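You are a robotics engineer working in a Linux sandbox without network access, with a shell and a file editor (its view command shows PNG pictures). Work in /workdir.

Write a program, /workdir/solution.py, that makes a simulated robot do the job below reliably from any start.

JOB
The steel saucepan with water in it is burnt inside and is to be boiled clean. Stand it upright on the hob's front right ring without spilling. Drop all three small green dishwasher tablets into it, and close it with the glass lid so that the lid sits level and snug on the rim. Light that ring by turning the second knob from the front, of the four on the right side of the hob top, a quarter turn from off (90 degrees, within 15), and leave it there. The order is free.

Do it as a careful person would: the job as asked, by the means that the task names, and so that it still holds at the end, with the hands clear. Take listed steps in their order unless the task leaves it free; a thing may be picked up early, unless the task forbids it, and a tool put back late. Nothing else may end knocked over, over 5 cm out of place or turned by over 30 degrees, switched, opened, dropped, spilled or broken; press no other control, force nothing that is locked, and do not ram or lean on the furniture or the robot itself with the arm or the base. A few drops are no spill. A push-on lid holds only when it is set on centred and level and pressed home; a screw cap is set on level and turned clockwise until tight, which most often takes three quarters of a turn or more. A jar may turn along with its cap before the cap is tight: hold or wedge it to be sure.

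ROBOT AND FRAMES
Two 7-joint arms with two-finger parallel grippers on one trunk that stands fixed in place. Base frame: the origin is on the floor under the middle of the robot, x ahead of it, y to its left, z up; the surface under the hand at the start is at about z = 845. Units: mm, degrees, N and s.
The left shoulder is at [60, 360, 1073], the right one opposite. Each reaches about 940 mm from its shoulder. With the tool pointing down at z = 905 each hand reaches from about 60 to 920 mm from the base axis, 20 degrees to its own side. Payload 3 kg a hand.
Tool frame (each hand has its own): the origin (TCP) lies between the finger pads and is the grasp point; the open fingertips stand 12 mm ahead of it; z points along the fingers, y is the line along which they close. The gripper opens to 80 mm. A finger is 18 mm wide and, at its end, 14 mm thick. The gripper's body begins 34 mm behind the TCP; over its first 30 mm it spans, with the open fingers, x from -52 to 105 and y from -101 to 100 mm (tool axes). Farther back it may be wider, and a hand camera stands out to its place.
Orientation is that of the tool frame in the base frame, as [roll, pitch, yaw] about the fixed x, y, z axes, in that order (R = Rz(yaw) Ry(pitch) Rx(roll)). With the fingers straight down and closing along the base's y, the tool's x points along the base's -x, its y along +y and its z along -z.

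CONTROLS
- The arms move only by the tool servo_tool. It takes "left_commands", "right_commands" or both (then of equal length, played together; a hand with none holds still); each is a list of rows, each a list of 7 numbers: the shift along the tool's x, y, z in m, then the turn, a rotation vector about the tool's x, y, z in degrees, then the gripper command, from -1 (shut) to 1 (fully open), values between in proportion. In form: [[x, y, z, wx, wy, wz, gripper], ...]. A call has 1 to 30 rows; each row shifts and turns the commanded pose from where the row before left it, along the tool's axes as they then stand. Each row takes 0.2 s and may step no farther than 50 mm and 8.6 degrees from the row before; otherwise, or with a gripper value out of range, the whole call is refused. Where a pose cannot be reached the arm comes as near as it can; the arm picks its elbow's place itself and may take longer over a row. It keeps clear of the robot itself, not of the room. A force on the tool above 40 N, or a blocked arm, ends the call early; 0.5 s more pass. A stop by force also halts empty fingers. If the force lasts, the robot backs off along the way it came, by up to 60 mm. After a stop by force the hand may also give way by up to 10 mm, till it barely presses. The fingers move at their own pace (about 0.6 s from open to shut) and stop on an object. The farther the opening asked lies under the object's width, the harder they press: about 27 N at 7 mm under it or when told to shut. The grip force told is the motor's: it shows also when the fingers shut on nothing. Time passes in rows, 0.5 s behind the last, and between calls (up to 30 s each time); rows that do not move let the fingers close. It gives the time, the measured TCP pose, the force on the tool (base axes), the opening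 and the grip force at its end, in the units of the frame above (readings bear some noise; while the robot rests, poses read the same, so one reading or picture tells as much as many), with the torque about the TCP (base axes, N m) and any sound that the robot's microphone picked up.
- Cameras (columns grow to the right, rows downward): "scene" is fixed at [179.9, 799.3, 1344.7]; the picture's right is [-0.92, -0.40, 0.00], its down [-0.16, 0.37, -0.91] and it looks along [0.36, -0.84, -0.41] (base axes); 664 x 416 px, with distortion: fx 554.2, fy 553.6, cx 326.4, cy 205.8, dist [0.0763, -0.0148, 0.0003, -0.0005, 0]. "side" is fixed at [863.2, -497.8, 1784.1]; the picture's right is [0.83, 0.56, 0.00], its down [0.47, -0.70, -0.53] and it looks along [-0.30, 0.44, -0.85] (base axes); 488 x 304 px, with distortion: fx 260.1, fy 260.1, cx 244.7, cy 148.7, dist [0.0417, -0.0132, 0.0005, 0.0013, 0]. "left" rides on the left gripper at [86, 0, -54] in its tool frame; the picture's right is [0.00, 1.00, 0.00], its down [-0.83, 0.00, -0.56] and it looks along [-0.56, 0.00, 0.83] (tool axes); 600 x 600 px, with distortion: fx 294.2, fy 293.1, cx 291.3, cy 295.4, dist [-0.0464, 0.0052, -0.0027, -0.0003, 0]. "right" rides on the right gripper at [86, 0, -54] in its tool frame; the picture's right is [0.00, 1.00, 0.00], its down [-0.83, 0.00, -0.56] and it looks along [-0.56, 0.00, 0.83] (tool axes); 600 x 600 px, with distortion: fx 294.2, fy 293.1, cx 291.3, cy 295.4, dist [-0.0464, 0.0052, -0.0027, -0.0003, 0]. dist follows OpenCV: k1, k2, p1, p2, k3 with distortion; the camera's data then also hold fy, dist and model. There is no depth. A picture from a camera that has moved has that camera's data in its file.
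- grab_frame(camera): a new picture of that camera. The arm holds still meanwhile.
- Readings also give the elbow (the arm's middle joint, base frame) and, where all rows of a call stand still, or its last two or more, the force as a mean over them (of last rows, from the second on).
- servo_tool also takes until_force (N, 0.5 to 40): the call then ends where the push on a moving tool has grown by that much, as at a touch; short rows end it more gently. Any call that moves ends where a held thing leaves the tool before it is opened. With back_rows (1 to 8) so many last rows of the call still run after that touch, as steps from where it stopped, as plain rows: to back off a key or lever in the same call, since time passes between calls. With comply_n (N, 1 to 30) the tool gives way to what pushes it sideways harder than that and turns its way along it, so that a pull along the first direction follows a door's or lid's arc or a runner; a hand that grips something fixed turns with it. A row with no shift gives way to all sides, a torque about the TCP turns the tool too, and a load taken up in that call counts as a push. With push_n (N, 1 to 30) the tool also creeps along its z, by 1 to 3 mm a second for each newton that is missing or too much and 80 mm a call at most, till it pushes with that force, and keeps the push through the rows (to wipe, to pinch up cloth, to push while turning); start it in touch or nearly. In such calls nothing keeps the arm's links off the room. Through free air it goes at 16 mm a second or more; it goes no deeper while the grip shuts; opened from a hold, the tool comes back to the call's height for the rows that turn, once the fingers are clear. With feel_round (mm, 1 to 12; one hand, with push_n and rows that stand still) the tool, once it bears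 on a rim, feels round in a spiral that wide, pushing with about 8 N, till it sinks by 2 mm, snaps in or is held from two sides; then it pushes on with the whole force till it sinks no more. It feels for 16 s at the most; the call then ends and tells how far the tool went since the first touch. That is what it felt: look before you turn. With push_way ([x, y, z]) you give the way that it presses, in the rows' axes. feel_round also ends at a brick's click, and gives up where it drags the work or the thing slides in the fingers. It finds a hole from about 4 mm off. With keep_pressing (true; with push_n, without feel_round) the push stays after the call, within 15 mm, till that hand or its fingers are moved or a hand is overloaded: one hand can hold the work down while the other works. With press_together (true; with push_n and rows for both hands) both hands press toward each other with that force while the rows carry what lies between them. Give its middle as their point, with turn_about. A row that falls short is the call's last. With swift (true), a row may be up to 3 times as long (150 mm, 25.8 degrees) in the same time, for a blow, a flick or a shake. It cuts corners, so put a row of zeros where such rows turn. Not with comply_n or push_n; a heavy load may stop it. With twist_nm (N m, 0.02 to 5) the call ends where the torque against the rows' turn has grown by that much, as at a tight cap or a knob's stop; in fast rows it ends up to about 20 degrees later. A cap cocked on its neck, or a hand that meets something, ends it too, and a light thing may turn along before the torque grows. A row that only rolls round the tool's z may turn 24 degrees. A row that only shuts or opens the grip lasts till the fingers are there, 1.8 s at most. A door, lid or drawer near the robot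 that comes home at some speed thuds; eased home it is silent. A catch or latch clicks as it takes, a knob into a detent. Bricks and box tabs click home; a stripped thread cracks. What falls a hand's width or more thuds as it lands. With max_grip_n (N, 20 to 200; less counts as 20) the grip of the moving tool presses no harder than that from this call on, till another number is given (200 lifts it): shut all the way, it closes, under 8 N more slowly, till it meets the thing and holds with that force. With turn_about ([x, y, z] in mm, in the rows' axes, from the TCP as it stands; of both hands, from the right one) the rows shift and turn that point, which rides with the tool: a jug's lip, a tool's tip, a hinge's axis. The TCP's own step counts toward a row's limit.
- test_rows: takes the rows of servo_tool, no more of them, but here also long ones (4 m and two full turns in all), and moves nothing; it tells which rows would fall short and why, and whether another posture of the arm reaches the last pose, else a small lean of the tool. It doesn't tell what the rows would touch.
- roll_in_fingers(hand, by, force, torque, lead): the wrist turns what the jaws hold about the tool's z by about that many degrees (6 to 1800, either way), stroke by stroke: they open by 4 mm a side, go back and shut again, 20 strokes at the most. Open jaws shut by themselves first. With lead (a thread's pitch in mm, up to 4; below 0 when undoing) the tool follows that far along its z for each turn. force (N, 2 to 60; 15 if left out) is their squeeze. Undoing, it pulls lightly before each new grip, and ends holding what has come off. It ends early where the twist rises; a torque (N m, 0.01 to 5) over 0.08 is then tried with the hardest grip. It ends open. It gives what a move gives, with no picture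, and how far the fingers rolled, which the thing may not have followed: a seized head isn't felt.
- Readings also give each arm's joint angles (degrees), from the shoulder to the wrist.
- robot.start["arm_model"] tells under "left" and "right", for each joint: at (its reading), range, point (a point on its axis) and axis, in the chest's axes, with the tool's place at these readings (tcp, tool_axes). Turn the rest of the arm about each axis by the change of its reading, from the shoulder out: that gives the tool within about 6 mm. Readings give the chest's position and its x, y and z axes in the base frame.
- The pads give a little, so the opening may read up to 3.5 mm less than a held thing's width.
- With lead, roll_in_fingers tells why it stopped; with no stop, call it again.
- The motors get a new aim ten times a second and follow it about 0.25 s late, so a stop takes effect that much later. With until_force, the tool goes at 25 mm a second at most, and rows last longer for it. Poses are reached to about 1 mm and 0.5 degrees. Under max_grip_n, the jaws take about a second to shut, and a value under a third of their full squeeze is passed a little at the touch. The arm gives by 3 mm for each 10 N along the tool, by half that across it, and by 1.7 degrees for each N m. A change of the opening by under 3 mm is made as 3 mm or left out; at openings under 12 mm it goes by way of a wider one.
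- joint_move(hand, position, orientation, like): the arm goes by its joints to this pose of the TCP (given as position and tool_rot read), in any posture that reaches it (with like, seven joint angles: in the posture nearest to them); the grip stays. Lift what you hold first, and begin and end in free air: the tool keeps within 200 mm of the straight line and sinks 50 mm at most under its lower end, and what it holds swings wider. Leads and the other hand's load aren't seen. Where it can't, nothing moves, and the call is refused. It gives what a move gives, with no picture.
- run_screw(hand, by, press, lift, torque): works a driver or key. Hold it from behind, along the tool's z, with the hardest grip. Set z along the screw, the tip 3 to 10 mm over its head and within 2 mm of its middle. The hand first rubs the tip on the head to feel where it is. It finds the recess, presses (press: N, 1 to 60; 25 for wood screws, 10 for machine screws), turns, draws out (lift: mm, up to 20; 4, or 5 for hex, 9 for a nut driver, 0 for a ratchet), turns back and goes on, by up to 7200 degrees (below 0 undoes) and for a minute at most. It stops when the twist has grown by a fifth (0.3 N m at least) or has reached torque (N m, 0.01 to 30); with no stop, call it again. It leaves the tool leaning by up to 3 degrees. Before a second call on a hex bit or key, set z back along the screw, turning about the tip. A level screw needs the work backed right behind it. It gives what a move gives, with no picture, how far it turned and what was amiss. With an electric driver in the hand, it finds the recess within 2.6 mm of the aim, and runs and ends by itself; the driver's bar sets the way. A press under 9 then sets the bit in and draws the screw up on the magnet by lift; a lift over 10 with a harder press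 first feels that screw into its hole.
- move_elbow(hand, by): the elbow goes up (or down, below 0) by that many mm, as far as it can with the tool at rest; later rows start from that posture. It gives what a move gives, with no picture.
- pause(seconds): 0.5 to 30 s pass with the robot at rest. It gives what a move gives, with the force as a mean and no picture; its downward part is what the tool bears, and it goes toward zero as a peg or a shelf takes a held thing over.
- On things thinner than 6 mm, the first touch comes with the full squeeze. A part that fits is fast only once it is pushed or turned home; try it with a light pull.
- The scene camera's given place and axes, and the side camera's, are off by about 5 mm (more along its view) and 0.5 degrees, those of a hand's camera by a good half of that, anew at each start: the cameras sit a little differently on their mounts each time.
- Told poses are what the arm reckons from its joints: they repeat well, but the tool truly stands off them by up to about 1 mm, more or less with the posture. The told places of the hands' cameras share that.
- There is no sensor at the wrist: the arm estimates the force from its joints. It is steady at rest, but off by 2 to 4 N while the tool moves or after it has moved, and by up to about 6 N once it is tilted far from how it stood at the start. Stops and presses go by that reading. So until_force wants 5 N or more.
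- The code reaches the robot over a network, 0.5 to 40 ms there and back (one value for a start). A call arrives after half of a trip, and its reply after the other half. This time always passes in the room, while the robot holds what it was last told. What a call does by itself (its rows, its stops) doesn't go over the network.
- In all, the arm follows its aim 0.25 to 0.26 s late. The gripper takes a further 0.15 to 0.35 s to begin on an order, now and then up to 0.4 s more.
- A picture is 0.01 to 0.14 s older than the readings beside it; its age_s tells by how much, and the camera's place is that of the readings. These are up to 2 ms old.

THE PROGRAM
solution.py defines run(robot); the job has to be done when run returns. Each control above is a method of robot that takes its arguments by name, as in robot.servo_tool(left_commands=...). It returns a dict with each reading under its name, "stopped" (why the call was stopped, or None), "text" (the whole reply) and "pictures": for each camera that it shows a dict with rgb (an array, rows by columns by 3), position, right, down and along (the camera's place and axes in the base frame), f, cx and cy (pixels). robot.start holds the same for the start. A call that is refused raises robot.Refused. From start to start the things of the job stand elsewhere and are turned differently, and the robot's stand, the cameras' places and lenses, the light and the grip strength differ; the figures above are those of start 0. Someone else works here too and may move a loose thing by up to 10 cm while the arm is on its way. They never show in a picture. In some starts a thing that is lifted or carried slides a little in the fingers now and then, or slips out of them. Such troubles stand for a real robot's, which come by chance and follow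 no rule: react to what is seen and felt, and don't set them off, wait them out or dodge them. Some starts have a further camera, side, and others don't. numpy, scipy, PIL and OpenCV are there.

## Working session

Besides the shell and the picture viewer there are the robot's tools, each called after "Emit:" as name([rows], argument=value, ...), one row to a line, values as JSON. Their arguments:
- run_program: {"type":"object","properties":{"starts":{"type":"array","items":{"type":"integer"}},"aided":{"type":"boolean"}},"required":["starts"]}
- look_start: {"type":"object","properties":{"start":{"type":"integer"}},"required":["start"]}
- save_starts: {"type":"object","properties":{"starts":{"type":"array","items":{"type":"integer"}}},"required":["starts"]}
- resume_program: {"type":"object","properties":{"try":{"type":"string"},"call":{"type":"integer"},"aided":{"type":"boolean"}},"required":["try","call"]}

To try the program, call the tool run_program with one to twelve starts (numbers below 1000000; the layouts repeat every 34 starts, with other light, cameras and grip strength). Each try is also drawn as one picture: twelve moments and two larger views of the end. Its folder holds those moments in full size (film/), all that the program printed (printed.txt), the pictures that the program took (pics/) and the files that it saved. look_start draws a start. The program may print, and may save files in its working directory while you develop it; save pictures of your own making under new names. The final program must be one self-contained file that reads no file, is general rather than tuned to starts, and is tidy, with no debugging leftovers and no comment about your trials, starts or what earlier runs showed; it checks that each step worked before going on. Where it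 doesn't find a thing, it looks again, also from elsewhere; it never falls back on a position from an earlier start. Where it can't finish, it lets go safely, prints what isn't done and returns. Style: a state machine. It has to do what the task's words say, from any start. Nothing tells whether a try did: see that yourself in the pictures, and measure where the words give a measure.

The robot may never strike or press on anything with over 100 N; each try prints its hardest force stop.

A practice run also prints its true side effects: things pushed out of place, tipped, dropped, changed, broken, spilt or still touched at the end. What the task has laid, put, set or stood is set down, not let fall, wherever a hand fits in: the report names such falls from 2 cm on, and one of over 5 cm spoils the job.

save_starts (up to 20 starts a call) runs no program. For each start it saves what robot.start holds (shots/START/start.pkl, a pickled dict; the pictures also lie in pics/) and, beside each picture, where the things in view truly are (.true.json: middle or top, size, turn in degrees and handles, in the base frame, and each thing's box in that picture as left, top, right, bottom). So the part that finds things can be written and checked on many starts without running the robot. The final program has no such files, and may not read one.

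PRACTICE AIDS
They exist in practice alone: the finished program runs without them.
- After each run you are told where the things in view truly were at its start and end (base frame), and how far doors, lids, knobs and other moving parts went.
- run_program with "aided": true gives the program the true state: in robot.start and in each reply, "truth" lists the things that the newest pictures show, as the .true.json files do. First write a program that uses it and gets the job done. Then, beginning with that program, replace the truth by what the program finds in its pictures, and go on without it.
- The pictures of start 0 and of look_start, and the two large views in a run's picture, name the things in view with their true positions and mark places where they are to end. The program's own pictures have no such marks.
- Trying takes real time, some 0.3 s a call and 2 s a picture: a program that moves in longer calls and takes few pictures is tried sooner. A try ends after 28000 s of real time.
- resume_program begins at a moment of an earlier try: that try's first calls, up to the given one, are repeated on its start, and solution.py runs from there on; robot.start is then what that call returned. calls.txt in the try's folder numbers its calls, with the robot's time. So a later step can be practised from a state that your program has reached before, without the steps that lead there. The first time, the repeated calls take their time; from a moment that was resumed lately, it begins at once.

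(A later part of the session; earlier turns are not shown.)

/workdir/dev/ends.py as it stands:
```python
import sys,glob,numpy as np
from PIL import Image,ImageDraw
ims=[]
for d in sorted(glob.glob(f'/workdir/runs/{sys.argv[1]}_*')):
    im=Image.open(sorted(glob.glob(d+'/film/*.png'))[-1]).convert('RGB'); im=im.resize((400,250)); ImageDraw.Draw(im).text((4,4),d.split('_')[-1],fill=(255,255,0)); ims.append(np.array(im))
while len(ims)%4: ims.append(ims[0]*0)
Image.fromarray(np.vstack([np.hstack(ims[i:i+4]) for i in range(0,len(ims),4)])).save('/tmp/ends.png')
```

View /tmp/t316.png

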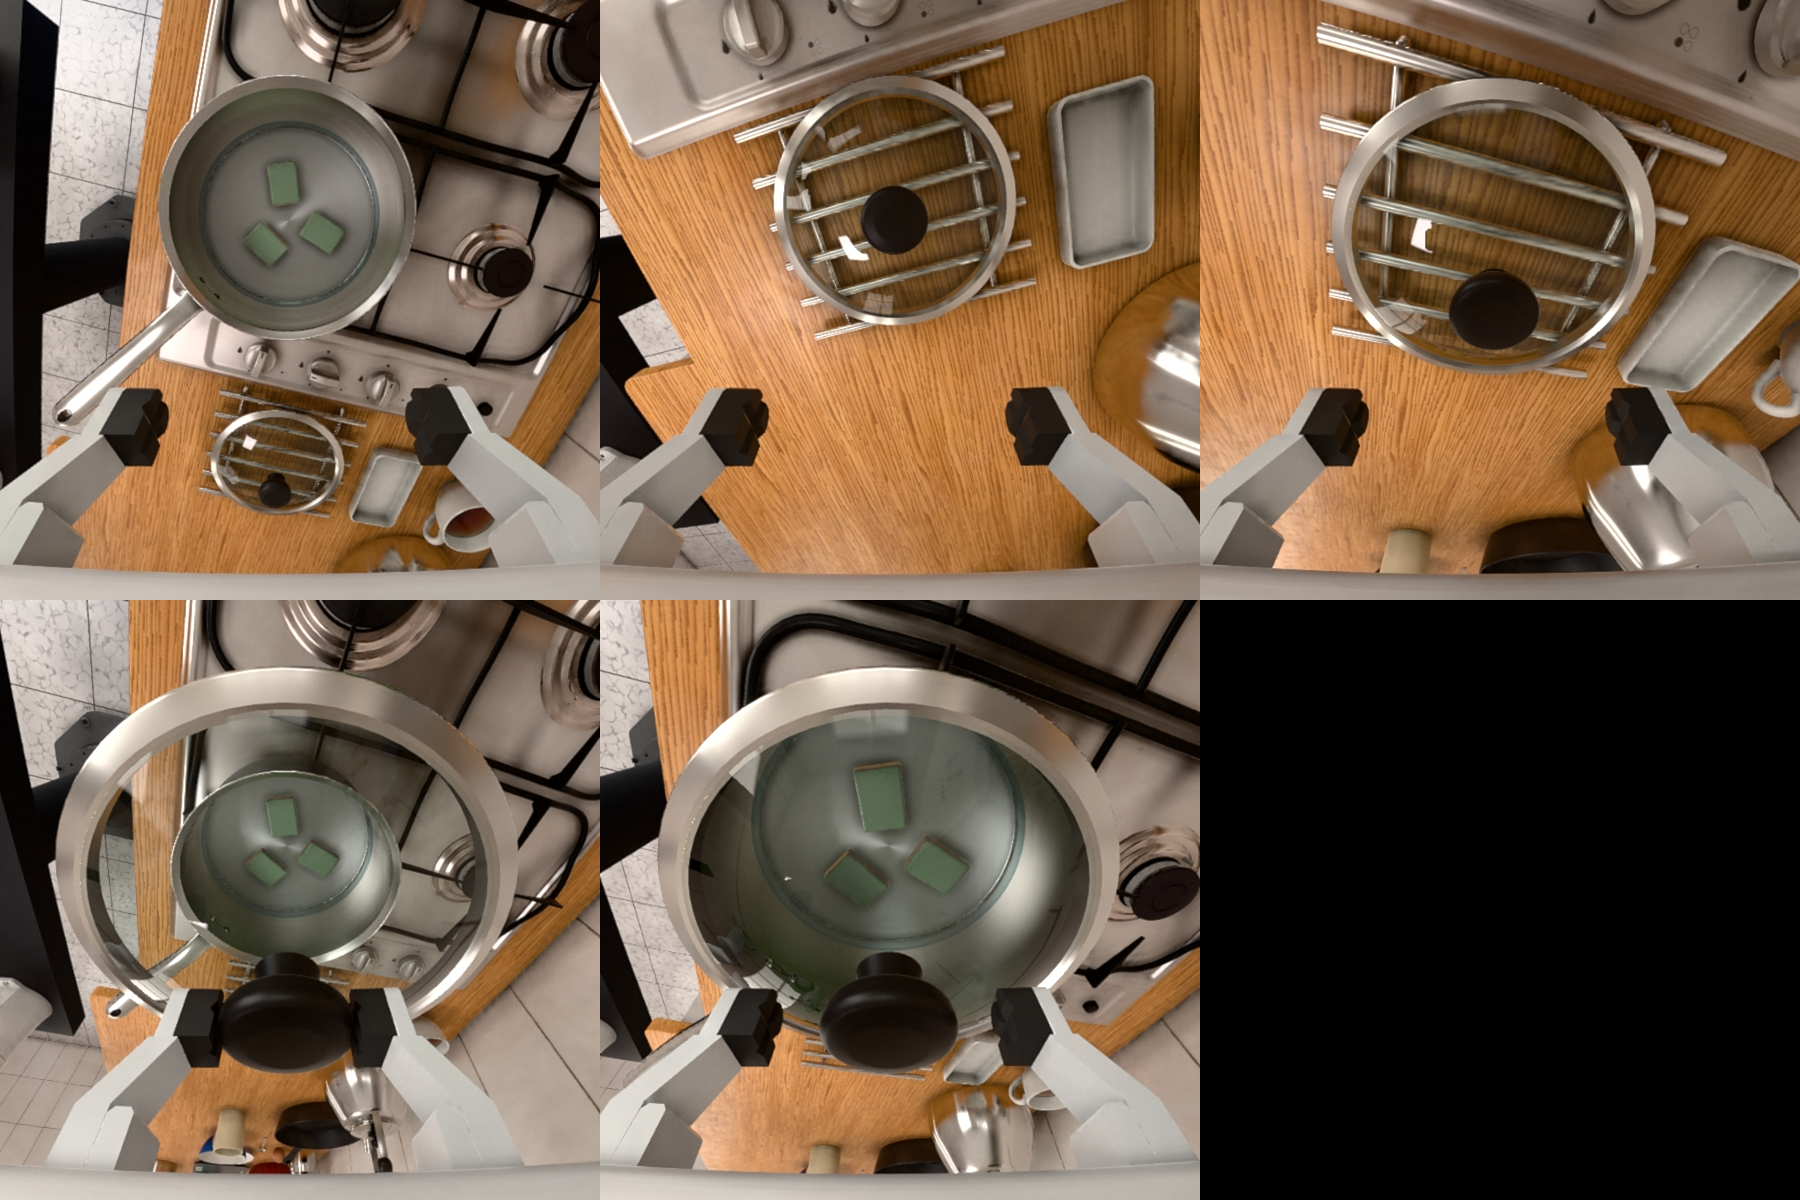

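View /tmp/ends.png

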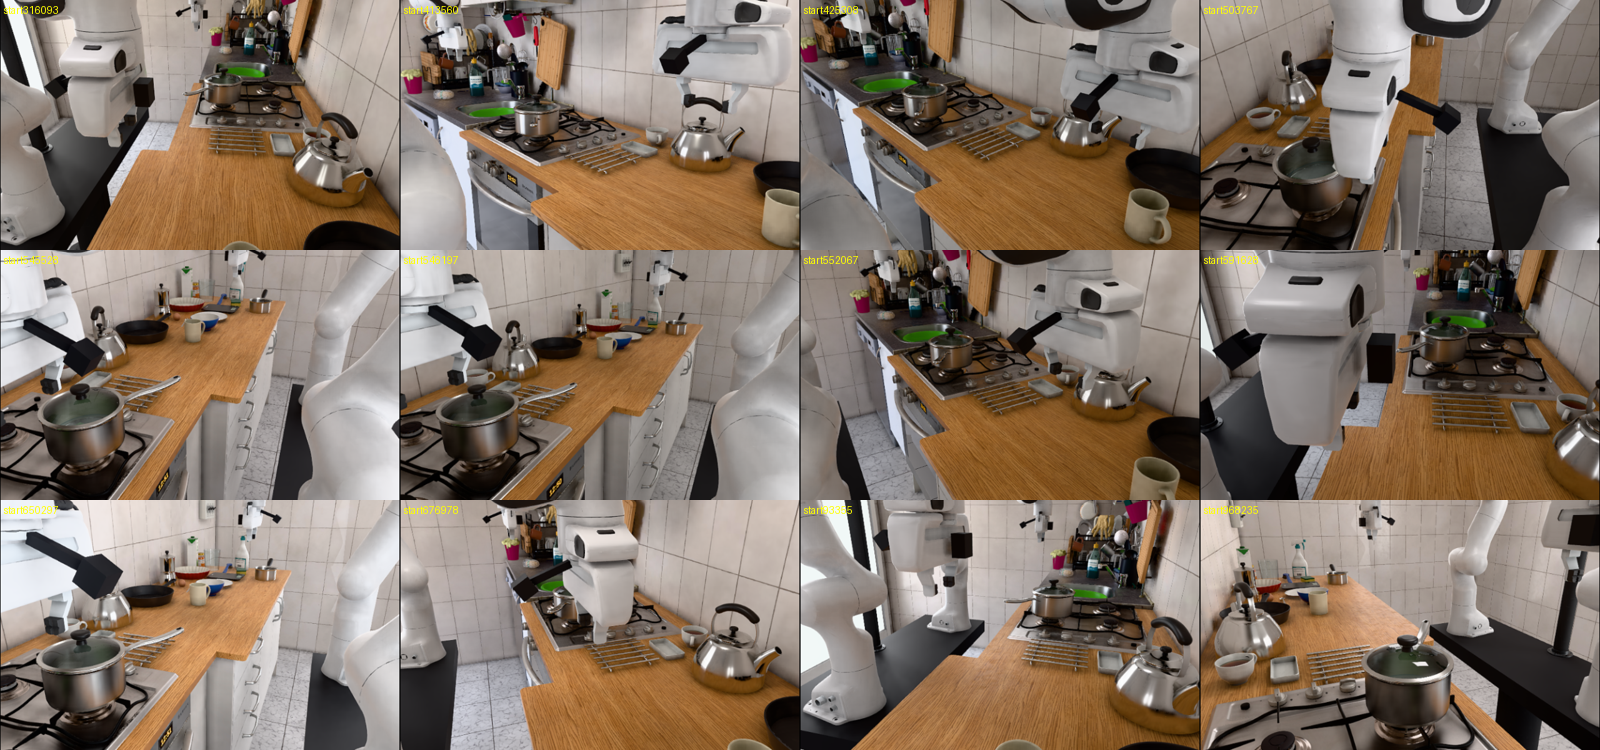

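Emit:
run_program(starts=[986316,508550,79594,507873,899478,789261,862897,430640,178085,551656,355639])

```text
start 986316: the program ran to its end; ended at 224 s after 106 calls; force stops 0; side effects: none; picture: runs/033_start986316/film.png
truly, at the start (base frame, mm): saucepan middle [500.0, -342.0, 894.0], turned -98.0 degrees; front right ring top [643.0, 347.0, 893.0], turned -90.0 degrees; dishwasher tablet middle [550.0, 33.0, 852.0], turned 73.0 degrees; dishwasher tablet middle [472.0, 238.0, 852.0], turned 86.0 degrees; dishwasher tablet middle [653.0, -259.0, 852.0], turned 161.0 degrees; saucepan lid middle [700.0, 29.0, 894.0], turned -90.0 degrees; front right hob knob middle [724.0, 174.0, 864.0], turned to 0.0 degrees (shut 0.0, open 160.0); medium burner cap middle [643.0, 347.0, 878.0], turned -90.0 degrees; front left hob knob middle [643.0, 174.0, 864.0], turned to 0.0 degrees (shut 0.0, open 160.0); pan support middle [762.0, 348.0, 871.0], turned -90.0 degrees; back left hob knob middle [804.0, 174.0, 864.0], turned to 0.0 degrees (shut 0.0, open 160.0); small burner cap middle [884.0, 351.0, 878.0], turned -90.0 degrees; steel trivet middle [701.0, 29.0, 855.0], turned -90.0 degrees; back right hob knob middle [884.0, 174.0, 864.0], turned to 0.0 degrees (shut 0.0, open 160.0); large burner cap middle [641.0, 577.0, 878.0], turned -90.0 degrees; pan support middle [762.0, 574.0, 871.0], turned -90.0 degrees
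truly, at the end (base frame, mm): saucepan middle [590.0, 275.0, 942.0], turned -124.0 degrees; front right ring top [643.0, 347.0, 893.0], turned -90.0 degrees; dishwasher tablet middle [675.0, 349.0, 905.0], turned 79.0 degrees; dishwasher tablet middle [621.0, 321.0, 905.0], turned -29.0 degrees; dishwasher tablet middle [636.0, 365.0, 905.0], turned 163.0 degrees; saucepan lid middle [637.0, 343.0, 1009.0], turned -90.0 degrees; front right hob knob middle [724.0, 174.0, 864.0], turned to 88.7 degrees (shut 0.0, open 160.0); large burner cap middle [641.0, 577.0, 878.0], turned -90.0 degrees; mug middle [690.0, -560.0, 892.0], turned -120.0 degrees; medium burner cap middle [643.0, 347.0, 878.0], turned -90.0 degrees; oven timer dial middle [469.0, 617.0, 756.0], turned to 0.0 degrees (shut 0.0, open 270.0); oven mode dial middle [469.0, 453.0, 756.0], turned to 0.0 degrees (shut 0.0, open 200.0); cereal bowl middle [700.0, -730.0, 879.0], turned -90.0 degrees; pan support middle [762.0, 574.0, 871.0], turned -90.0 degrees; oven temperature dial middle [469.0, 386.0, 756.0], turned to 0.0 degrees (shut 0.0, open 260.0)
truly, parts that move: front right hob knob turns from 0 (shut) to 160 (open) degrees: 0 at the start, 0 to 88.7 on the way, 88.7 at the end; front left hob knob turns from 0 (shut) to 160 (open) degrees: 0 at the start, 0 to 0 on the way, 0 at the end; back left hob knob turns from 0 (shut) to 160 (open) degrees: 0 at the start, 0 to 0 on the way, 0 at the end; back right hob knob turns from 0 (shut) to 160 (open) degrees: 0 at the start, 0 to 0 on the way, 0 at the end; oven temperature dial turns from 0 (shut) to 260 (open) degrees: 0 at the start, 0 to 0 on the way, 0 at the end; oven timer dial turns from 0 (shut) to 270 (open) degrees: 0 at the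 start, 0 to 0 on the way, 0 at the end; oven mode dial turns from 0 (shut) to 200 (open) degrees: 0 at the start, 0 to 0 on the way, 0 at the end; top drawer slides from 0 (shut) to 475 (open) mm: 0 at the start, 0 to 0 on the way, 0 at the end
The job is done.

start 508550: the program ran to its end; ended at 266 s after 119 calls; force stops 0; side effects: none; picture: runs/033_start508550/film.png
truly, at the start (base frame, mm): saucepan middle [525.0, -363.0, 894.0], turned 90.0 degrees; front right ring top [593.0, 247.0, 893.0], turned -90.0 degrees; dishwasher tablet middle [397.0, -222.0, 852.0], turned 143.0 degrees; dishwasher tablet middle [441.0, -32.0, 852.0], turned 86.0 degrees; dishwasher tablet middle [402.0, -340.0, 852.0], turned -11.0 degrees; saucepan lid middle [650.0, -71.0, 894.0], turned -90.0 degrees; front right hob knob middle [674.0, 74.0, 864.0], turned to 0.0 degrees (shut 0.0, open 160.0); front left hob knob middle [593.0, 74.0, 864.0], turned to 0.0 degrees (shut 0.0, open 160.0); medium burner cap middle [593.0, 247.0, 878.0], turned -90.0 degrees; mug middle [640.0, -660.0, 892.0], turned -120.0 degrees; steel trivet middle [651.0, -71.0, 855.0], turned -90.0 degrees
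truly, at the end (base frame, mm): saucepan middle [542.0, 179.0, 942.0], turned -125.0 degrees; front right ring top [593.0, 247.0, 893.0], turned -90.0 degrees; dishwasher tablet middle [642.0, 257.0, 905.0], turned -179.0 degrees; dishwasher tablet middle [589.0, 225.0, 911.0], turned -92.0 degrees; dishwasher tablet middle [616.0, 285.0, 905.0], turned 169.0 degrees; saucepan lid middle [591.0, 247.0, 1009.0], turned -90.0 degrees; front right hob knob middle [674.0, 74.0, 864.0], turned to 88.8 degrees (shut 0.0, open 160.0); large burner cap middle [591.0, 477.0, 878.0], turned -90.0 degrees; mug middle [640.0, -660.0, 892.0], turned -120.0 degrees; pan support middle [712.0, 474.0, 871.0], turned -90.0 degrees; medium burner cap middle [593.0, 247.0, 878.0], turned -90.0 degrees
truly, parts that move: front right hob knob turns from 0 (shut) to 160 (open) degrees: 0 at the start, 0 to 88.8 on the way, 88.8 at the end; front left hob knob turns from 0 (shut) to 160 (open) degrees: 0 at the start, 0 to 0 on the way, 0 at the end; back left hob knob turns from 0 (shut) to 160 (open) degrees: 0 at the start, 0 to 0 on the way, 0 at the end; back right hob knob turns from 0 (shut) to 160 (open) degrees: 0 at the start, 0 to 0 on the way, 0 at the end; ignition button slides from 0 (shut) to 3 (open) mm: -0 at the start, -0 to -0 on the way, -0 at the end
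The job is done.

start 79594: the program ran to its end; ended at 237 s after 115 calls; force stops 0; side effects: none; picture: runs/033_start79594/film.png
truly, at the start (base frame, mm): saucepan middle [566.0, -298.0, 894.0], turned -162.0 degrees; front right ring top [643.0, 297.0, 893.0], turned -90.0 degrees; dishwasher tablet middle [526.0, 8.0, 852.0], turned 148.0 degrees; dishwasher tablet middle [484.0, 164.0, 852.0], turned -61.0 degrees; dishwasher tablet middle [478.0, -75.0, 852.0], turned -178.0 degrees; saucepan lid middle [700.0, -21.0, 894.0], turned -90.0 degrees; front right hob knob middle [724.0, 124.0, 864.0], turned to 0.0 degrees (shut 0.0, open 160.0); medium burner cap middle [643.0, 297.0, 878.0], turned -90.0 degrees; front left hob knob middle [643.0, 124.0, 864.0], turned to 0.0 degrees (shut 0.0, open 160.0); pan support middle [762.0, 298.0, 871.0], turned -90.0 degrees
truly, at the end (base frame, mm): saucepan middle [590.0, 224.0, 942.0], turned -125.0 degrees; front right ring top [643.0, 297.0, 893.0], turned -90.0 degrees; dishwasher tablet middle [678.0, 311.0, 905.0], turned -176.0 degrees; dishwasher tablet middle [623.0, 273.0, 905.0], turned -38.0 degrees; dishwasher tablet middle [628.0, 331.0, 905.0], turned -154.0 degrees; saucepan lid middle [638.0, 292.0, 1009.0], turned -90.0 degrees; front right hob knob middle [724.0, 124.0, 864.0], turned to 89.8 degrees (shut 0.0, open 160.0); large burner cap middle [641.0, 527.0, 878.0], turned -90.0 degrees; mug middle [690.0, -610.0, 892.0], turned -120.0 degrees; oven timer dial middle [469.0, 567.0, 756.0], turned to 0.0 degrees (shut 0.0, open 270.0); medium burner cap middle [643.0, 297.0, 878.0], turned -90.0 degrees; pan support middle [762.0, 524.0, 871.0],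 turned -90.0 degrees; oven mode dial middle [469.0, 403.0, 756.0], turned to 0.0 degrees (shut 0.0, open 200.0)
truly, parts that move: front right hob knob turns from 0 (shut) to 160 (open) degrees: 0 at the start, 0 to 89.8 on the way, 89.8 at the end; front left hob knob turns from 0 (shut) to 160 (open) degrees: 0 at the start, 0 to 0 on the way, 0 at the end; back left hob knob turns from 0 (shut) to 160 (open) degrees: 0 at the start, 0 to 0 on the way, 0 at the end; oven temperature dial turns from 0 (shut) to 260 (open) degrees: 0 at the start, 0 to 0 on the way, 0 at the end; back right hob knob turns from 0 (shut) to 160 (open) degrees: 0 at the start, 0 to 0 on the way, 0 at the end; oven timer dial turns from 0 (shut) to 270 (open) degrees: 0 at the start, 0 to 0 on the way, 0 at the end; oven mode dial turns from 0 (shut) to 200 (open) degrees: 0 at the start, 0 to 0 on the way, 0 at the end; top drawer slides from 0 (shut) to 475 (open) mm: 0 at the start, 0 to 0 on the way, 0 at the end
The job is done.

start 507873: the program ran to its end; ended at 288 s after 129 calls; force stops 0; side effects: none; picture: runs/033_start507873/film.png
truly, at the start (base frame, mm): saucepan middle [532.0, -369.0, 894.0], turned 76.0 degrees; front right ring top [593.0, 247.0, 893.0], turned -90.0 degrees; dishwasher tablet middle [466.0, -94.0, 852.0], turned -63.0 degrees; dishwasher tablet middle [327.0, -204.0, 852.0], turned 42.0 degrees; dishwasher tablet middle [329.0, -284.0, 852.0], turned -17.0 degrees; saucepan lid middle [650.0, -71.0, 894.0], turned -90.0 degrees; front right hob knob middle [674.0, 74.0, 864.0], turned to 0.0 degrees (shut 0.0, open 160.0); front left hob knob middle [593.0, 74.0, 864.0], turned to 0.0 degrees (shut 0.0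, open 160.0); steel trivet middle [651.0, -71.0, 855.0], turned -90.0 degrees; back left hob knob middle [754.0, 74.0, 864.0], turned to 0.0 degrees (shut 0.0, open 160.0); medium burner cap middle [593.0, 247.0, 878.0], turned -90.0 degrees
truly, at the end (base frame, mm): saucepan middle [543.0, 178.0, 942.0], turned -125.0 degrees; front right ring top [593.0, 247.0, 893.0], turned -90.0 degrees; dishwasher tablet middle [585.0, 238.0, 905.0], turned 129.0 degrees; dishwasher tablet middle [635.0, 258.0, 905.0], turned 81.0 degrees; dishwasher tablet middle [597.0, 300.0, 905.0], turned -111.0 degrees; saucepan lid middle [591.0, 247.0, 1009.0], turned -85.0 degrees; front right hob knob middle [674.0, 74.0, 864.0], turned to 89.5 degrees (shut 0.0, open 160.0); large burner cap middle [591.0, 477.0, 878.0], turned -90.0 degrees; mug middle [640.0, -660.0, 892.0], turned -120.0 degrees; pan support middle [712.0, 474.0, 871.0], turned -90.0 degrees; oven timer dial middle [419.0, 517.0, 756.0], turned to 0.0 degrees (shut 0.0, open 270.0)
truly, parts that move: front right hob knob turns from 0 (shut) to 160 (open) degrees: 0 at the start, 0 to 89.5 on the way, 89.5 at the end; front left hob knob turns from 0 (shut) to 160 (open) degrees: 0 at the start, 0 to 0 on the way, 0 at the end; back left hob knob turns from 0 (shut) to 160 (open) degrees: 0 at the start, 0 to 0 on the way, 0 at the end; back right hob knob turns from 0 (shut) to 160 (open) degrees: 0 at the start, 0 to 0 on the way, 0 at the end; oven timer dial turns from 0 (shut) to 270 (open) degrees: 0 at the start, 0 to 0 on the way, 0 at the end; top drawer slides from 0 (shut) to 475 (open) mm: 0 at the start, 0 to 0 on the way, 0 at the end; oven temperature dial turns from 0 (shut) to 260 (open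) degrees: 0 at the start, 0 to 0 on the way, 0 at the end; ignition button slides from 0 (shut) to 3 (open) mm: -0 at the start, -0 to -0 on the way, -0 at the end
The job is done.

start 899478: the program ran to its end; ended at 238 s after 115 calls; force stops 0; side effects: none; picture: runs/033_start899478/film.png
truly, at the start (base frame, mm): saucepan middle [591.0, -260.0, 894.0], turned 172.0 degrees; front right ring top [643.0, 297.0, 893.0], turned -90.0 degrees; dishwasher tablet middle [495.0, 31.0, 852.0], turned 42.0 degrees; dishwasher tablet middle [551.0, -96.0, 852.0], turned 60.0 degrees; dishwasher tablet middle [475.0, -85.0, 852.0], turned 50.0 degrees; saucepan lid middle [700.0, -21.0, 894.0], turned -90.0 degrees; front right hob knob middle [724.0, 124.0, 864.0], turned to 0.0 degrees (shut 0.0, open 160.0); front left hob knob middle [643.0, 124.0, 864.0], turned to 0.0 degrees (shut 0.0, open 160.0); medium burner cap middle [643.0, 297.0, 878.0], turned -90.0 degrees; steel trivet middle [701.0, -21.0, 855.0], turned -90.0 degrees; back left hob knob middle [804.0, 124.0, 864.0], turned to 0.0 degrees (shut 0.0, open 160.0); pan support middle [762.0, 298.0, 871.0], turned -90.0 degrees; back right hob knob middle [884.0, 124.0, 864.0], turned to 0.0 degrees (shut 0.0, open 160.0); small burner cap middle [884.0, 301.0, 878.0], turned -90.0 degrees
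truly, at the end (base frame, mm): saucepan middle [590.0, 224.0, 942.0], turned -124.0 degrees; front right ring top [643.0, 297.0, 893.0], turned -90.0 degrees; dishwasher tablet middle [622.0, 271.0, 905.0], turned 148.0 degrees; dishwasher tablet middle [630.0, 334.0, 905.0], turned 20.0 degrees; dishwasher tablet middle [673.0, 310.0, 905.0], turned 106.0 degrees; saucepan lid middle [636.0, 294.0, 1009.0], turned -90.0 degrees; front right hob knob middle [724.0, 124.0, 864.0], turned to 89.6 degrees (shut 0.0, open 160.0); large burner cap middle [641.0, 527.0, 878.0], turned -90.0 degrees; mug middle [690.0, -610.0, 892.0], turned -120.0 degrees; medium burner cap middle [643.0, 297.0, 878.0], turned -90.0 degrees; pan support middle [762.0, 524.0, 871.0], turned -90.0 degrees
truly, parts that move: front right hob knob turns from 0 (shut) to 160 (open) degrees: 0 at the start, 0 to 89.6 on the way, 89.6 at the end; front left hob knob turns from 0 (shut) to 160 (open) degrees: 0 at the start, 0 to 0 on the way, 0 at the end; back left hob knob turns from 0 (shut) to 160 (open) degrees: 0 at the start, 0 to 0 on the way, 0 at the end; back right hob knob turns from 0 (shut) to 160 (open) degrees: 0 at the start, 0 to 0 on the way, 0 at the end; oven mode dial turns from 0 (shut) to 200 (open) degrees: 0 at the start, 0 to 0 on the way, 0 at the end; top drawer slides from 0 (shut) to 475 (open) mm: 0 at the start, 0 to 0 on the way, 0 at the end; second drawer slides from 0 (shut) to 475 (open) mm: 0 at the start, 0 to 0 on the way, 0 at the end; ignition button slides from 0 (shut) to 3 (open) mm: -0 at the start, -0 to -0 on the way, -0 at the end
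The job is done.

start 789261: the program ran to its end; ended at 240 s after 116 calls; force stops 0; side effects: none; picture: runs/033_start789261/film.png
truly, at the start (base frame, mm): saucepan middle [569.0, -273.0, 894.0], turned 174.0 degrees; front right ring top [643.0, 347.0, 893.0], turned -90.0 degrees; dishwasher tablet middle [550.0, -86.0, 852.0], turned 93.0 degrees; dishwasher tablet middle [612.0, -114.0, 852.0], turned 74.0 degrees; dishwasher tablet middle [390.0, -107.0, 852.0], turned 162.0 degrees; saucepan lid middle [700.0, 29.0, 894.0], turned -90.0 degrees; front right hob knob middle [724.0, 174.0, 864.0], turned to 0.0 degrees (shut 0.0, open 160.0); medium burner cap middle [643.0, 347.0, 878.0], turned -90.0 degrees; front left hob knob middle [643.0, 174.0, 864.0], turned to 0.0 degrees (shut 0.0, open 160.0); pan support middle [762.0, 348.0, 871.0], turned -90.0 degrees; back left hob knob middle [804.0, 174.0, 864.0], turned to 0.0 degrees (shut 0.0, open 160.0); steel trivet middle [701.0, 29.0, 855.0], turned -90.0 degrees; back right hob knob middle [884.0, 174.0, 864.0], turned to 0.0 degrees (shut 0.0, open 160.0); small burner cap middle [884.0, 351.0, 878.0], turned -90.0 degrees; ignition button middle [950.0, 174.0, 859.0], slid to -0.0 (shut 0.0, open 3.0)
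truly, at the end (base frame, mm): saucepan middle [588.0, 275.0, 942.0], turned -124.0 degrees; front right ring top [643.0, 347.0, 893.0], turned -90.0 degrees; dishwasher tablet middle [675.0, 344.0, 905.0], turned 38.0 degrees; dishwasher tablet middle [628.0, 398.0, 905.0], turned 67.0 degrees; dishwasher tablet middle [623.0, 324.0, 905.0], turned 150.0 degrees; saucepan lid middle [635.0, 345.0, 1009.0], turned -90.0 degrees; front right hob knob middle [724.0, 174.0, 864.0], turned to 89.0 degrees (shut 0.0, open 160.0); large burner cap middle [641.0, 577.0, 878.0], turned -90.0 degrees; mug middle [690.0, -560.0, 892.0], turned -120.0 degrees; medium burner cap middle [643.0, 347.0, 878.0], turned -90.0 degrees; oven timer dial middle [469.0, 617.0, 756.0], turned to 0.0 degrees (shut 0.0, open 270.0); oven mode dial middle [469.0, 453.0, 756.0], turned to 0.0 degrees (shut 0.0, open 200.0); cereal bowl middle [700.0, -730.0, 879.0], turned -90.0 degrees; pan support middle [762.0, 574.0, 871.0], turned -90.0 degrees; oven temperature dial middle [469.0, 386.0, 756.0], turned to 0.0 degrees (shut 0.0, open 260.0)
truly, parts that move: front right hob knob turns from 0 (shut) to 160 (open) degrees: 0 at the start, 0 to 89 on the way, 89 at the end; front left hob knob turns from 0 (shut) to 160 (open) degrees: 0 at the start, 0 to 0 on the way, 0 at the end; back left hob knob turns from 0 (shut) to 160 (open) degrees: 0 at the start, 0 to 0 on the way, 0 at the end; back right hob knob turns from 0 (shut) to 160 (open) degrees: 0 at the start, 0 to 0 on the way, 0 at the end; ignition button slides from 0 (shut) to 3 (open) mm: -0 at the start, -0 to -0 on the way, -0 at the end; oven temperature dial turns from 0 (shut) to 260 (open) degrees: 0 at the start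, 0 to 0 on the way, 0 at the end; oven timer dial turns from 0 (shut) to 270 (open) degrees: 0 at the start, 0 to 0 on the way, 0 at the end; oven mode dial turns from 0 (shut) to 200 (open) degrees: 0 at the start, 0 to 0 on the way, 0 at the end
The job is done.

start 862897: the program ran to its end; ended at 307 s after 146 calls; force stops 0; side effects: none; picture: runs/033_start862897/film.png
truly, at the start (base frame, mm): saucepan middle [600.0, -383.0, 894.0], turned -90.0 degrees; front right ring top [593.0, 247.0, 893.0], turned -90.0 degrees; dishwasher tablet middle [427.0, -138.0, 852.0], turned -31.0 degrees; dishwasher tablet middle [447.0, -284.0, 852.0], turned 165.0 degrees; dishwasher tablet middle [384.0, -353.0, 852.0], turned -76.0 degrees; saucepan lid middle [650.0, -71.0, 894.0], turned -90.0 degrees; front right hob knob middle [674.0, 74.0, 864.0], turned to 0.0 degrees (shut 0.0, open 160.0); front left hob knob middle [593.0, 74.0, 864.0], turned to 0.0 degrees (shut 0.0, open 160.0); medium burner cap middle [593.0, 247.0, 878.0], turned -90.0 degrees; steel trivet middle [651.0, -71.0, 855.0], turned -90.0 degrees; back left hob knob middle [754.0, 74.0, 864.0], turned to 0.0 degrees (shut 0.0, open 160.0); pan support middle [712.0, 248.0, 871.0], turned -90.0 degrees
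truly, at the end (base frame, mm): saucepan middle [543.0, 177.0, 942.0], turned -125.0 degrees; front right ring top [593.0, 247.0, 893.0], turned -90.0 degrees; dishwasher tablet middle [560.0, 196.0, 905.0], turned -31.0 degrees; dishwasher tablet middle [551.0, 263.0, 905.0], turned 118.0 degrees; dishwasher tablet middle [614.0, 209.0, 905.0], turned -86.0 degrees; saucepan lid middle [591.0, 245.0, 1009.0], turned -86.0 degrees; front right hob knob middle [674.0, 74.0, 864.0], turned to 89.3 degrees (shut 0.0, open 160.0); large burner cap middle [591.0, 477.0, 878.0], turned -90.0 degrees; mug middle [640.0, -660.0, 892.0], turned -120.0 degrees; pan support middle [712.0, 474.0, 871.0], turned -90.0 degrees; oven timer dial middle [419.0, 517.0, 756.0], turned to 0.0 degrees (shut 0.0, open 270.0); medium burner cap middle [593.0, 247.0, 878.0], turned -90.0 degrees
truly, parts that move: front right hob knob turns from 0 (shut) to 160 (open) degrees: 0 at the start, 0 to 89.3 on the way, 89.3 at the end; front left hob knob turns from 0 (shut) to 160 (open) degrees: 0 at the start, 0 to 0 on the way, 0 at the end; back left hob knob turns from 0 (shut) to 160 (open) degrees: 0 at the start, 0 to 0 on the way, 0 at the end; back right hob knob turns from 0 (shut) to 160 (open) degrees: 0 at the start, 0 to 0 on the way, 0 at the end; oven timer dial turns from 0 (shut) to 270 (open) degrees: 0 at the start, 0 to 0 on the way, 0 at the end; top drawer slides from 0 (shut) to 475 (open) mm: 0 at the start, 0 to 0 on the way, 0 at the end; second drawer slides from 0 (shut) to 475 (open) mm: 0 at the start, 0 to 0 on the way, 0 at the end; third drawer slides from 0 (shut) to 475 (open) mm: 0 at the start, 0 to 0 on the way, 0 at the end
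carry_pan: stopped in row 5 (right hand): the held thing left the tool; the commanded pose is now the measured one
The job is done.

start 430640: the program ran to its end; ended at 257 s after 120 calls; force stops 0; side effects: none; picture: runs/033_start430640/film.png
truly, at the start (base frame, mm): saucepan middle [520.0, -379.0, 894.0], turned -25.0 degrees; front right ring top [593.0, 247.0, 893.0], turned -90.0 degrees; dishwasher tablet middle [421.0, 51.0, 852.0], turned -15.0 degrees; dishwasher tablet middle [423.0, -101.0, 852.0], turned -172.0 degrees; dishwasher tablet middle [519.0, -99.0, 852.0], turned 149.0 degrees; saucepan lid middle [650.0, -71.0, 894.0], turned -90.0 degrees; front right hob knob middle [674.0, 74.0, 864.0], turned to 0.0 degrees (shut 0.0, open 160.0); medium burner cap middle [593.0, 247.0, 878.0], turned -90.0 degrees; front left hob knob middle [593.0, 74.0, 864.0], turned to 0.0 degrees (shut 0.0, open 160.0); pan support middle [712.0, 248.0, 871.0], turned -90.0 degrees; back left hob knob middle [754.0, 74.0, 864.0], turned to 0.0 degrees (shut 0.0, open 160.0); steel trivet middle [651.0, -71.0, 855.0], turned -90.0 degrees; small burner cap middle [834.0, 251.0, 878.0], turned -90.0 degrees; back right hob knob middle [834.0, 74.0, 864.0], turned to 0.0 degrees (shut 0.0, open 160.0); mug middle [640.0, -660.0, 892.0], turned -120.0 degrees; kettle lid middle [904.0, -284.0, 982.0], turned 110.0 degrees
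truly, at the end (base frame, mm): saucepan middle [543.0, 178.0, 942.0], turned -125.0 degrees; front right ring top [593.0, 247.0, 893.0], turned -90.0 degrees; dishwasher tablet middle [576.0, 226.0, 911.0], turned -92.0 degrees; dishwasher tablet middle [593.0, 292.0, 905.0], turned 14.0 degrees; dishwasher tablet middle [647.0, 251.0, 905.0], turned 2.0 degrees; saucepan lid middle [593.0, 246.0, 1009.0], turned -90.0 degrees; front right hob knob middle [674.0, 74.0, 864.0], turned to 89.9 degrees (shut 0.0, open 160.0); large burner cap middle [591.0, 477.0, 878.0], turned -90.0 degrees; mug middle [640.0, -660.0, 892.0], turned -120.0 degrees; pan support middle [712.0, 475.0, 871.0], turned -90.0 degrees; medium burner cap middle [593.0, 247.0, 878.0], turned -90.0 degrees
truly, parts that move: front right hob knob turns from 0 (shut) to 160 (open) degrees: 0 at the start, 0 to 89.9 on the way, 89.9 at the end; front left hob knob turns from 0 (shut) to 160 (open) degrees: 0 at the start, 0 to 0 on the way, 0 at the end; back left hob knob turns from 0 (shut) to 160 (open) degrees: 0 at the start, 0 to 0 on the way, 0 at the end; back right hob knob turns from 0 (shut) to 160 (open) degrees: 0 at the start, 0 to 0 on the way, 0 at the end; oven temperature dial turns from 0 (shut) to 260 (open) degrees: 0 at the start, 0 to 0 on the way, 0 at the end; second drawer slides from 0 (shut) to 475 (open) mm: 0 at the start, 0 to 0 on the way, 0 at the end; ignition button slides from 0 (shut) to 3 (open) mm: -0 at the start, -0 to -0 on the way, -0 at the end
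The job is done.

start 178085: the program ran to its end; ended at 260 s after 117 calls; force stops 0; side effects: none; picture: runs/033_start178085/film.png
truly, at the start (base frame, mm): saucepan middle [583.0, -344.0, 894.0], turned -1.0 degrees; front right ring top [643.0, 247.0, 893.0], turned -90.0 degrees; dishwasher tablet middle [573.0, -56.0, 852.0], turned 4.0 degrees; dishwasher tablet middle [471.0, -80.0, 852.0], turned 169.0 degrees; dishwasher tablet middle [485.0, 27.0, 852.0], turned 168.0 degrees; saucepan lid middle [700.0, -71.0, 894.0], turned -90.0 degrees; front right hob knob middle [724.0, 74.0, 864.0], turned to 0.0 degrees (shut 0.0, open 160.0); medium burner cap middle [643.0, 247.0, 878.0], turned -90.0 degrees; front left hob knob middle [643.0, 74.0, 864.0], turned to 0.0 degrees (shut 0.0, open 160.0); pan support middle [762.0, 248.0, 871.0], turned -90.0 degrees; back left hob knob middle [804.0, 74.0, 864.0], turned to 0.0 degrees (shut 0.0, open 160.0); steel trivet middle [701.0, -71.0, 855.0], turned -90.0 degrees; oven temperature dial middle [469.0, 286.0, 756.0], turned to 0.0 degrees (shut 0.0, open 260.0)
truly, at the end (base frame, mm): saucepan middle [590.0, 178.0, 942.0], turned -124.0 degrees; front right ring top [643.0, 247.0, 893.0], turned -90.0 degrees; dishwasher tablet middle [673.0, 260.0, 905.0], turned 176.0 degrees; dishwasher tablet middle [637.0, 298.0, 905.0], turned 19.0 degrees; dishwasher tablet middle [626.0, 207.0, 905.0], turned 66.0 degrees; saucepan lid middle [638.0, 246.0, 1009.0], turned -90.0 degrees; front right hob knob middle [724.0, 74.0, 864.0], turned to 89.8 degrees (shut 0.0, open 160.0); large burner cap middle [641.0, 477.0, 878.0], turned -90.0 degrees; mug middle [690.0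, -660.0, 892.0], turned -120.0 degrees; pan support middle [762.0, 475.0, 871.0], turned -90.0 degrees
truly, parts that move: front right hob knob turns from 0 (shut) to 160 (open) degrees: 0 at the start, 0 to 89.8 on the way, 89.8 at the end; front left hob knob turns from 0 (shut) to 160 (open) degrees: 0 at the start, 0 to 0 on the way, 0 at the end; back left hob knob turns from 0 (shut) to 160 (open) degrees: 0 at the start, 0 to 0 on the way, 0 at the end; oven temperature dial turns from 0 (shut) to 260 (open) degrees: 0 at the start, 0 to 0 on the way, 0 at the end; oven mode dial turns from 0 (shut) to 200 (open) degrees: 0 at the start, 0 to 0 on the way, 0 at the end; back right hob knob turns from 0 (shut) to 160 (open) degrees: 0 at the start, 0 to 0 on the way, 0 at the end; ignition button slides from 0 (shut) to 3 (open) mm: -0 at the start, -0 to -0 on the way, -0 at the end; oven timer dial turns from 0 (shut) to 270 (open) degrees: 0 at the start, 0 to 0 on the way, 0 at the end
The job is done.

start 551656: the program ran to its end; ended at 239 s after 116 calls; force stops 0; side effects: none; picture: runs/033_start551656/film.png
truly, at the start (base frame, mm): saucepan middle [545.0, -378.0, 894.0], turned -41.0 degrees; front right ring top [643.0, 247.0, 893.0], turned -90.0 degrees; dishwasher tablet middle [517.0, -28.0, 852.0], turned -16.0 degrees; dishwasher tablet middle [558.0, -151.0, 852.0], turned 54.0 degrees; dishwasher tablet middle [484.0, -168.0, 852.0], turned 78.0 degrees; saucepan lid middle [700.0, -71.0, 894.0], turned -90.0 degrees; front right hob knob middle [724.0, 74.0, 864.0], turned to 0.0 degrees (shut 0.0, open 160.0); medium burner cap middle [643.0, 247.0, 878.0], turned -90.0 degrees; front left hob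 knob middle [643.0, 74.0, 864.0], turned to 0.0 degrees (shut 0.0, open 160.0)
truly, at the end (base frame, mm): saucepan middle [591.0, 175.0, 942.0], turned -125.0 degrees; front right ring top [643.0, 247.0, 893.0], turned -90.0 degrees; dishwasher tablet middle [625.0, 220.0, 905.0], turned -31.0 degrees; dishwasher tablet middle [686.0, 237.0, 905.0], turned -43.0 degrees; dishwasher tablet middle [633.0, 260.0, 905.0], turned -87.0 degrees; saucepan lid middle [640.0, 243.0, 1009.0], turned -90.0 degrees; front right hob knob middle [724.0, 74.0, 864.0], turned to 89.0 degrees (shut 0.0, open 160.0); large burner cap middle [641.0, 477.0, 878.0], turned -90.0 degrees; mug middle [690.0, -660.0, 892.0], turned -120.0 degrees; pan support middle [762.0, 475.0, 871.0], turned -90.0 degrees
truly, parts that move: front right hob knob turns from 0 (shut) to 160 (open) degrees: 0 at the start, 0 to 89 on the way, 89 at the end; front left hob knob turns from 0 (shut) to 160 (open) degrees: 0 at the start, 0 to 0 on the way, 0 at the end; oven temperature dial turns from 0 (shut) to 260 (open) degrees: 0 at the start, 0 to 0 on the way, 0 at the end; oven mode dial turns from 0 (shut) to 200 (open) degrees: 0 at the start, 0 to 0 on the way, 0 at the end; back left hob knob turns from 0 (shut) to 160 (open) degrees: 0 at the start, 0 to 0 on the way, 0 at the end; back right hob knob turns from 0 (shut) to 160 (open) degrees: 0 at the start, 0 to 0 on the way, 0 at the end; top drawer slides from 0 (shut) to 475 (open) mm: 0 at the start, 0 to 0 on the way, 0 at the end; ignition button slides from 0 (shut) to 3 (open) mm: -0 at the start, -0 to -0 on the way, -0 at the end
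The job is done.

start 355639: the program ran to its end; ended at 307 s after 144 calls; force stops 1, the hardest at 40 N; side effects: none; picture: runs/033_start355639/film.png
truly, at the start (base frame, mm): saucepan middle [508.0, -343.0, 894.0], turned -166.0 degrees; front right ring top [643.0, 297.0, 893.0], turned -90.0 degrees; dishwasher tablet middle [552.0, 0.0, 852.0], turned 92.0 degrees; dishwasher tablet middle [472.0, 165.0, 852.0], turned -25.0 degrees; dishwasher tablet middle [500.0, -26.0, 852.0], turned 37.0 degrees; saucepan lid middle [700.0, -21.0, 894.0], turned -90.0 degrees; front right hob knob middle [724.0, 124.0, 864.0], turned to 0.0 degrees (shut 0.0, open 160.0); medium burner cap middle [643.0, 297.0, 878.0], turned -90.0 degrees; front left hob knob middle [643.0, 124.0, 864.0], turned to 0.0 degrees (shut 0.0, open 160.0); pan support middle [762.0, 298.0, 871.0], turned -90.0 degrees; back left hob knob middle [804.0, 124.0, 864.0], turned to 0.0 degrees (shut 0.0, open 160.0); steel trivet middle [701.0, -21.0, 855.0], turned -90.0 degrees; back right hob knob middle [884.0, 124.0, 864.0], turned to 0.0 degrees (shut 0.0, open 160.0); small burner cap middle [884.0, 301.0, 878.0], turned -90.0 degrees; ignition button middle [950.0, 124.0, 859.0], slid to -0.0 (shut 0.0, open 3.0); hood visor middle [823.0, 369.0, 1523.0], slid to 0.0 (shut 0.0, open 140.0)
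truly, at the end (base frame, mm): saucepan middle [592.0, 226.0, 942.0], turned -124.0 degrees; front right ring top [643.0, 297.0, 893.0], turned -90.0 degrees; dishwasher tablet middle [675.0, 305.0, 905.0], turned 82.0 degrees; dishwasher tablet middle [615.0, 261.0, 905.0], turned 57.0 degrees; dishwasher tablet middle [643.0, 342.0, 905.0], turned 17.0 degrees; saucepan lid middle [639.0, 294.0, 1009.0], turned -90.0 degrees; front right hob knob middle [724.0, 124.0, 864.0], turned to 89.1 degrees (shut 0.0, open 160.0); large burner cap middle [641.0, 527.0, 878.0], turned -90.0 degrees; mug middle [690.0, -610.0, 892.0], turned -120.0 degrees; medium burner cap middle [643.0, 297.0, 878.0], turned -90.0 degrees; pan support middle [762.0, 525.0, 871.0], turned -90.0 degrees
truly, parts that move: front right hob knob turns from 0 (shut) to 160 (open) degrees: 0 at the start, 0 to 89.1 on the way, 89.1 at the end; front left hob knob turns from 0 (shut) to 160 (open) degrees: 0 at the start, 0 to 0 on the way, 0 at the end; back left hob knob turns from 0 (shut) to 160 (open) degrees: 0 at the start, 0 to 0 on the way, 0 at the end; back right hob knob turns from 0 (shut) to 160 (open) degrees: 0 at the start, 0 to 0 on the way, 0 at the end; ignition button slides from 0 (shut) to 3 (open) mm: -0 at the start, -0 to -0 on the way, -0 at the end; hood visor slides from 0 (shut) to 140 (open) mm: 0 at the start, 0 to 0 on the way, 0 at the end; oven mode dial turns from 0 (shut) to 200 (open) degrees: 0 at the start, 0 to 0 on the way, 0 at the end; oven door turns from 0 (shut) to 88 (open) degrees: -0 at the start, -0 to -0 on the way, -0 at the end
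light_ring: stopped in row 3 (left hand): the held thing left the tool; the commanded pose is now the measured one
The job is done.
```

```bash
cd /workdir; cat runs/033_start355639/printed.txt; sed -n 70,175p runs/033_start355639/calls.txt | cut -c1-260; cd dev; python3 ends.py 033
```

```text
light_ring: stopped in row 3 (left hand): the held thing left the tool; the commanded pose is now the measured one
The job is done.
70 143.4 s servo_tool
71 144.5 s servo_tool
72 145.9 s servo_tool
73 147.1 s servo_tool
74 148.2 s servo_tool
75 151.9 s servo_tool
76 153.9 s joint_move
77 156.6 s servo_tool
78 156.6 s grab_frame
79 159.2 s servo_tool
80 159.2 s grab_frame
81 161.2 s servo_tool
82 161.2 s grab_frame
83 166.5 s servo_tool
84 166.5 s grab_frame
85 170.5 s servo_tool
86 174.0 s servo_tool
87 174.0 s grab_frame
88 176.8 s servo_tool
89 176.9 s grab_frame
90 179.5 s servo_tool
91 179.6 s grab_frame
92 182.5 s servo_tool
93 182.5 s grab_frame
94 204.9 s servo_tool
95 206.1 s joint_move
96 209.6 s servo_tool
97 209.7 s grab_frame
98 211.7 s servo_tool
99 214.1 s servo_tool
100 215.2 s servo_tool
101 216.3 s servo_tool
102 220.3 s servo_tool
103 222.2 s servo_tool
104 223.2 s servo_tool
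105 226.9 s servo_tool
106 226.9 s grab_frame
107 229.2 s servo_tool
108 229.2 s grab_frame
109 233.1 s servo_tool
110 234.8 s servo_tool
111 234.9 s grab_frame
112 238.0 s servo_tool
113 240.3 s servo_tool
114 244.6 s servo_tool
115 247.1 s servo_tool
116 248.4 s servo_tool
117 249.6 s servo_tool
118 250.9 s servo_tool
119 255.9 s servo_tool
120 260.8 s servo_tool
121 262.9 s servo_tool
122 264.1 s servo_tool
123 265.0 s servo_tool
124 266.1 s servo_tool
125 269.9 s servo_tool
126 272.0 s servo_tool
127 272.0 s grab_frame
128 275.3 s servo_tool
129 275.4 s grab_frame
130 278.9 s servo_tool
131 279.0 s grab_frame
132 283.0 s servo_tool
133 285.3 s servo_tool
134 287.1 s servo_tool
135 288.2 s servo_tool
136 291.1 s servo_tool
137 291.2 s grab_frame
138 295.1 s servo_tool
139 296.7 s servo_tool
140 297.8 s servo_tool
141 297.9 s grab_frame
142 302.3 s servo_tool
143 305.0 s servo_tool
144 307.1 s joint_move
```

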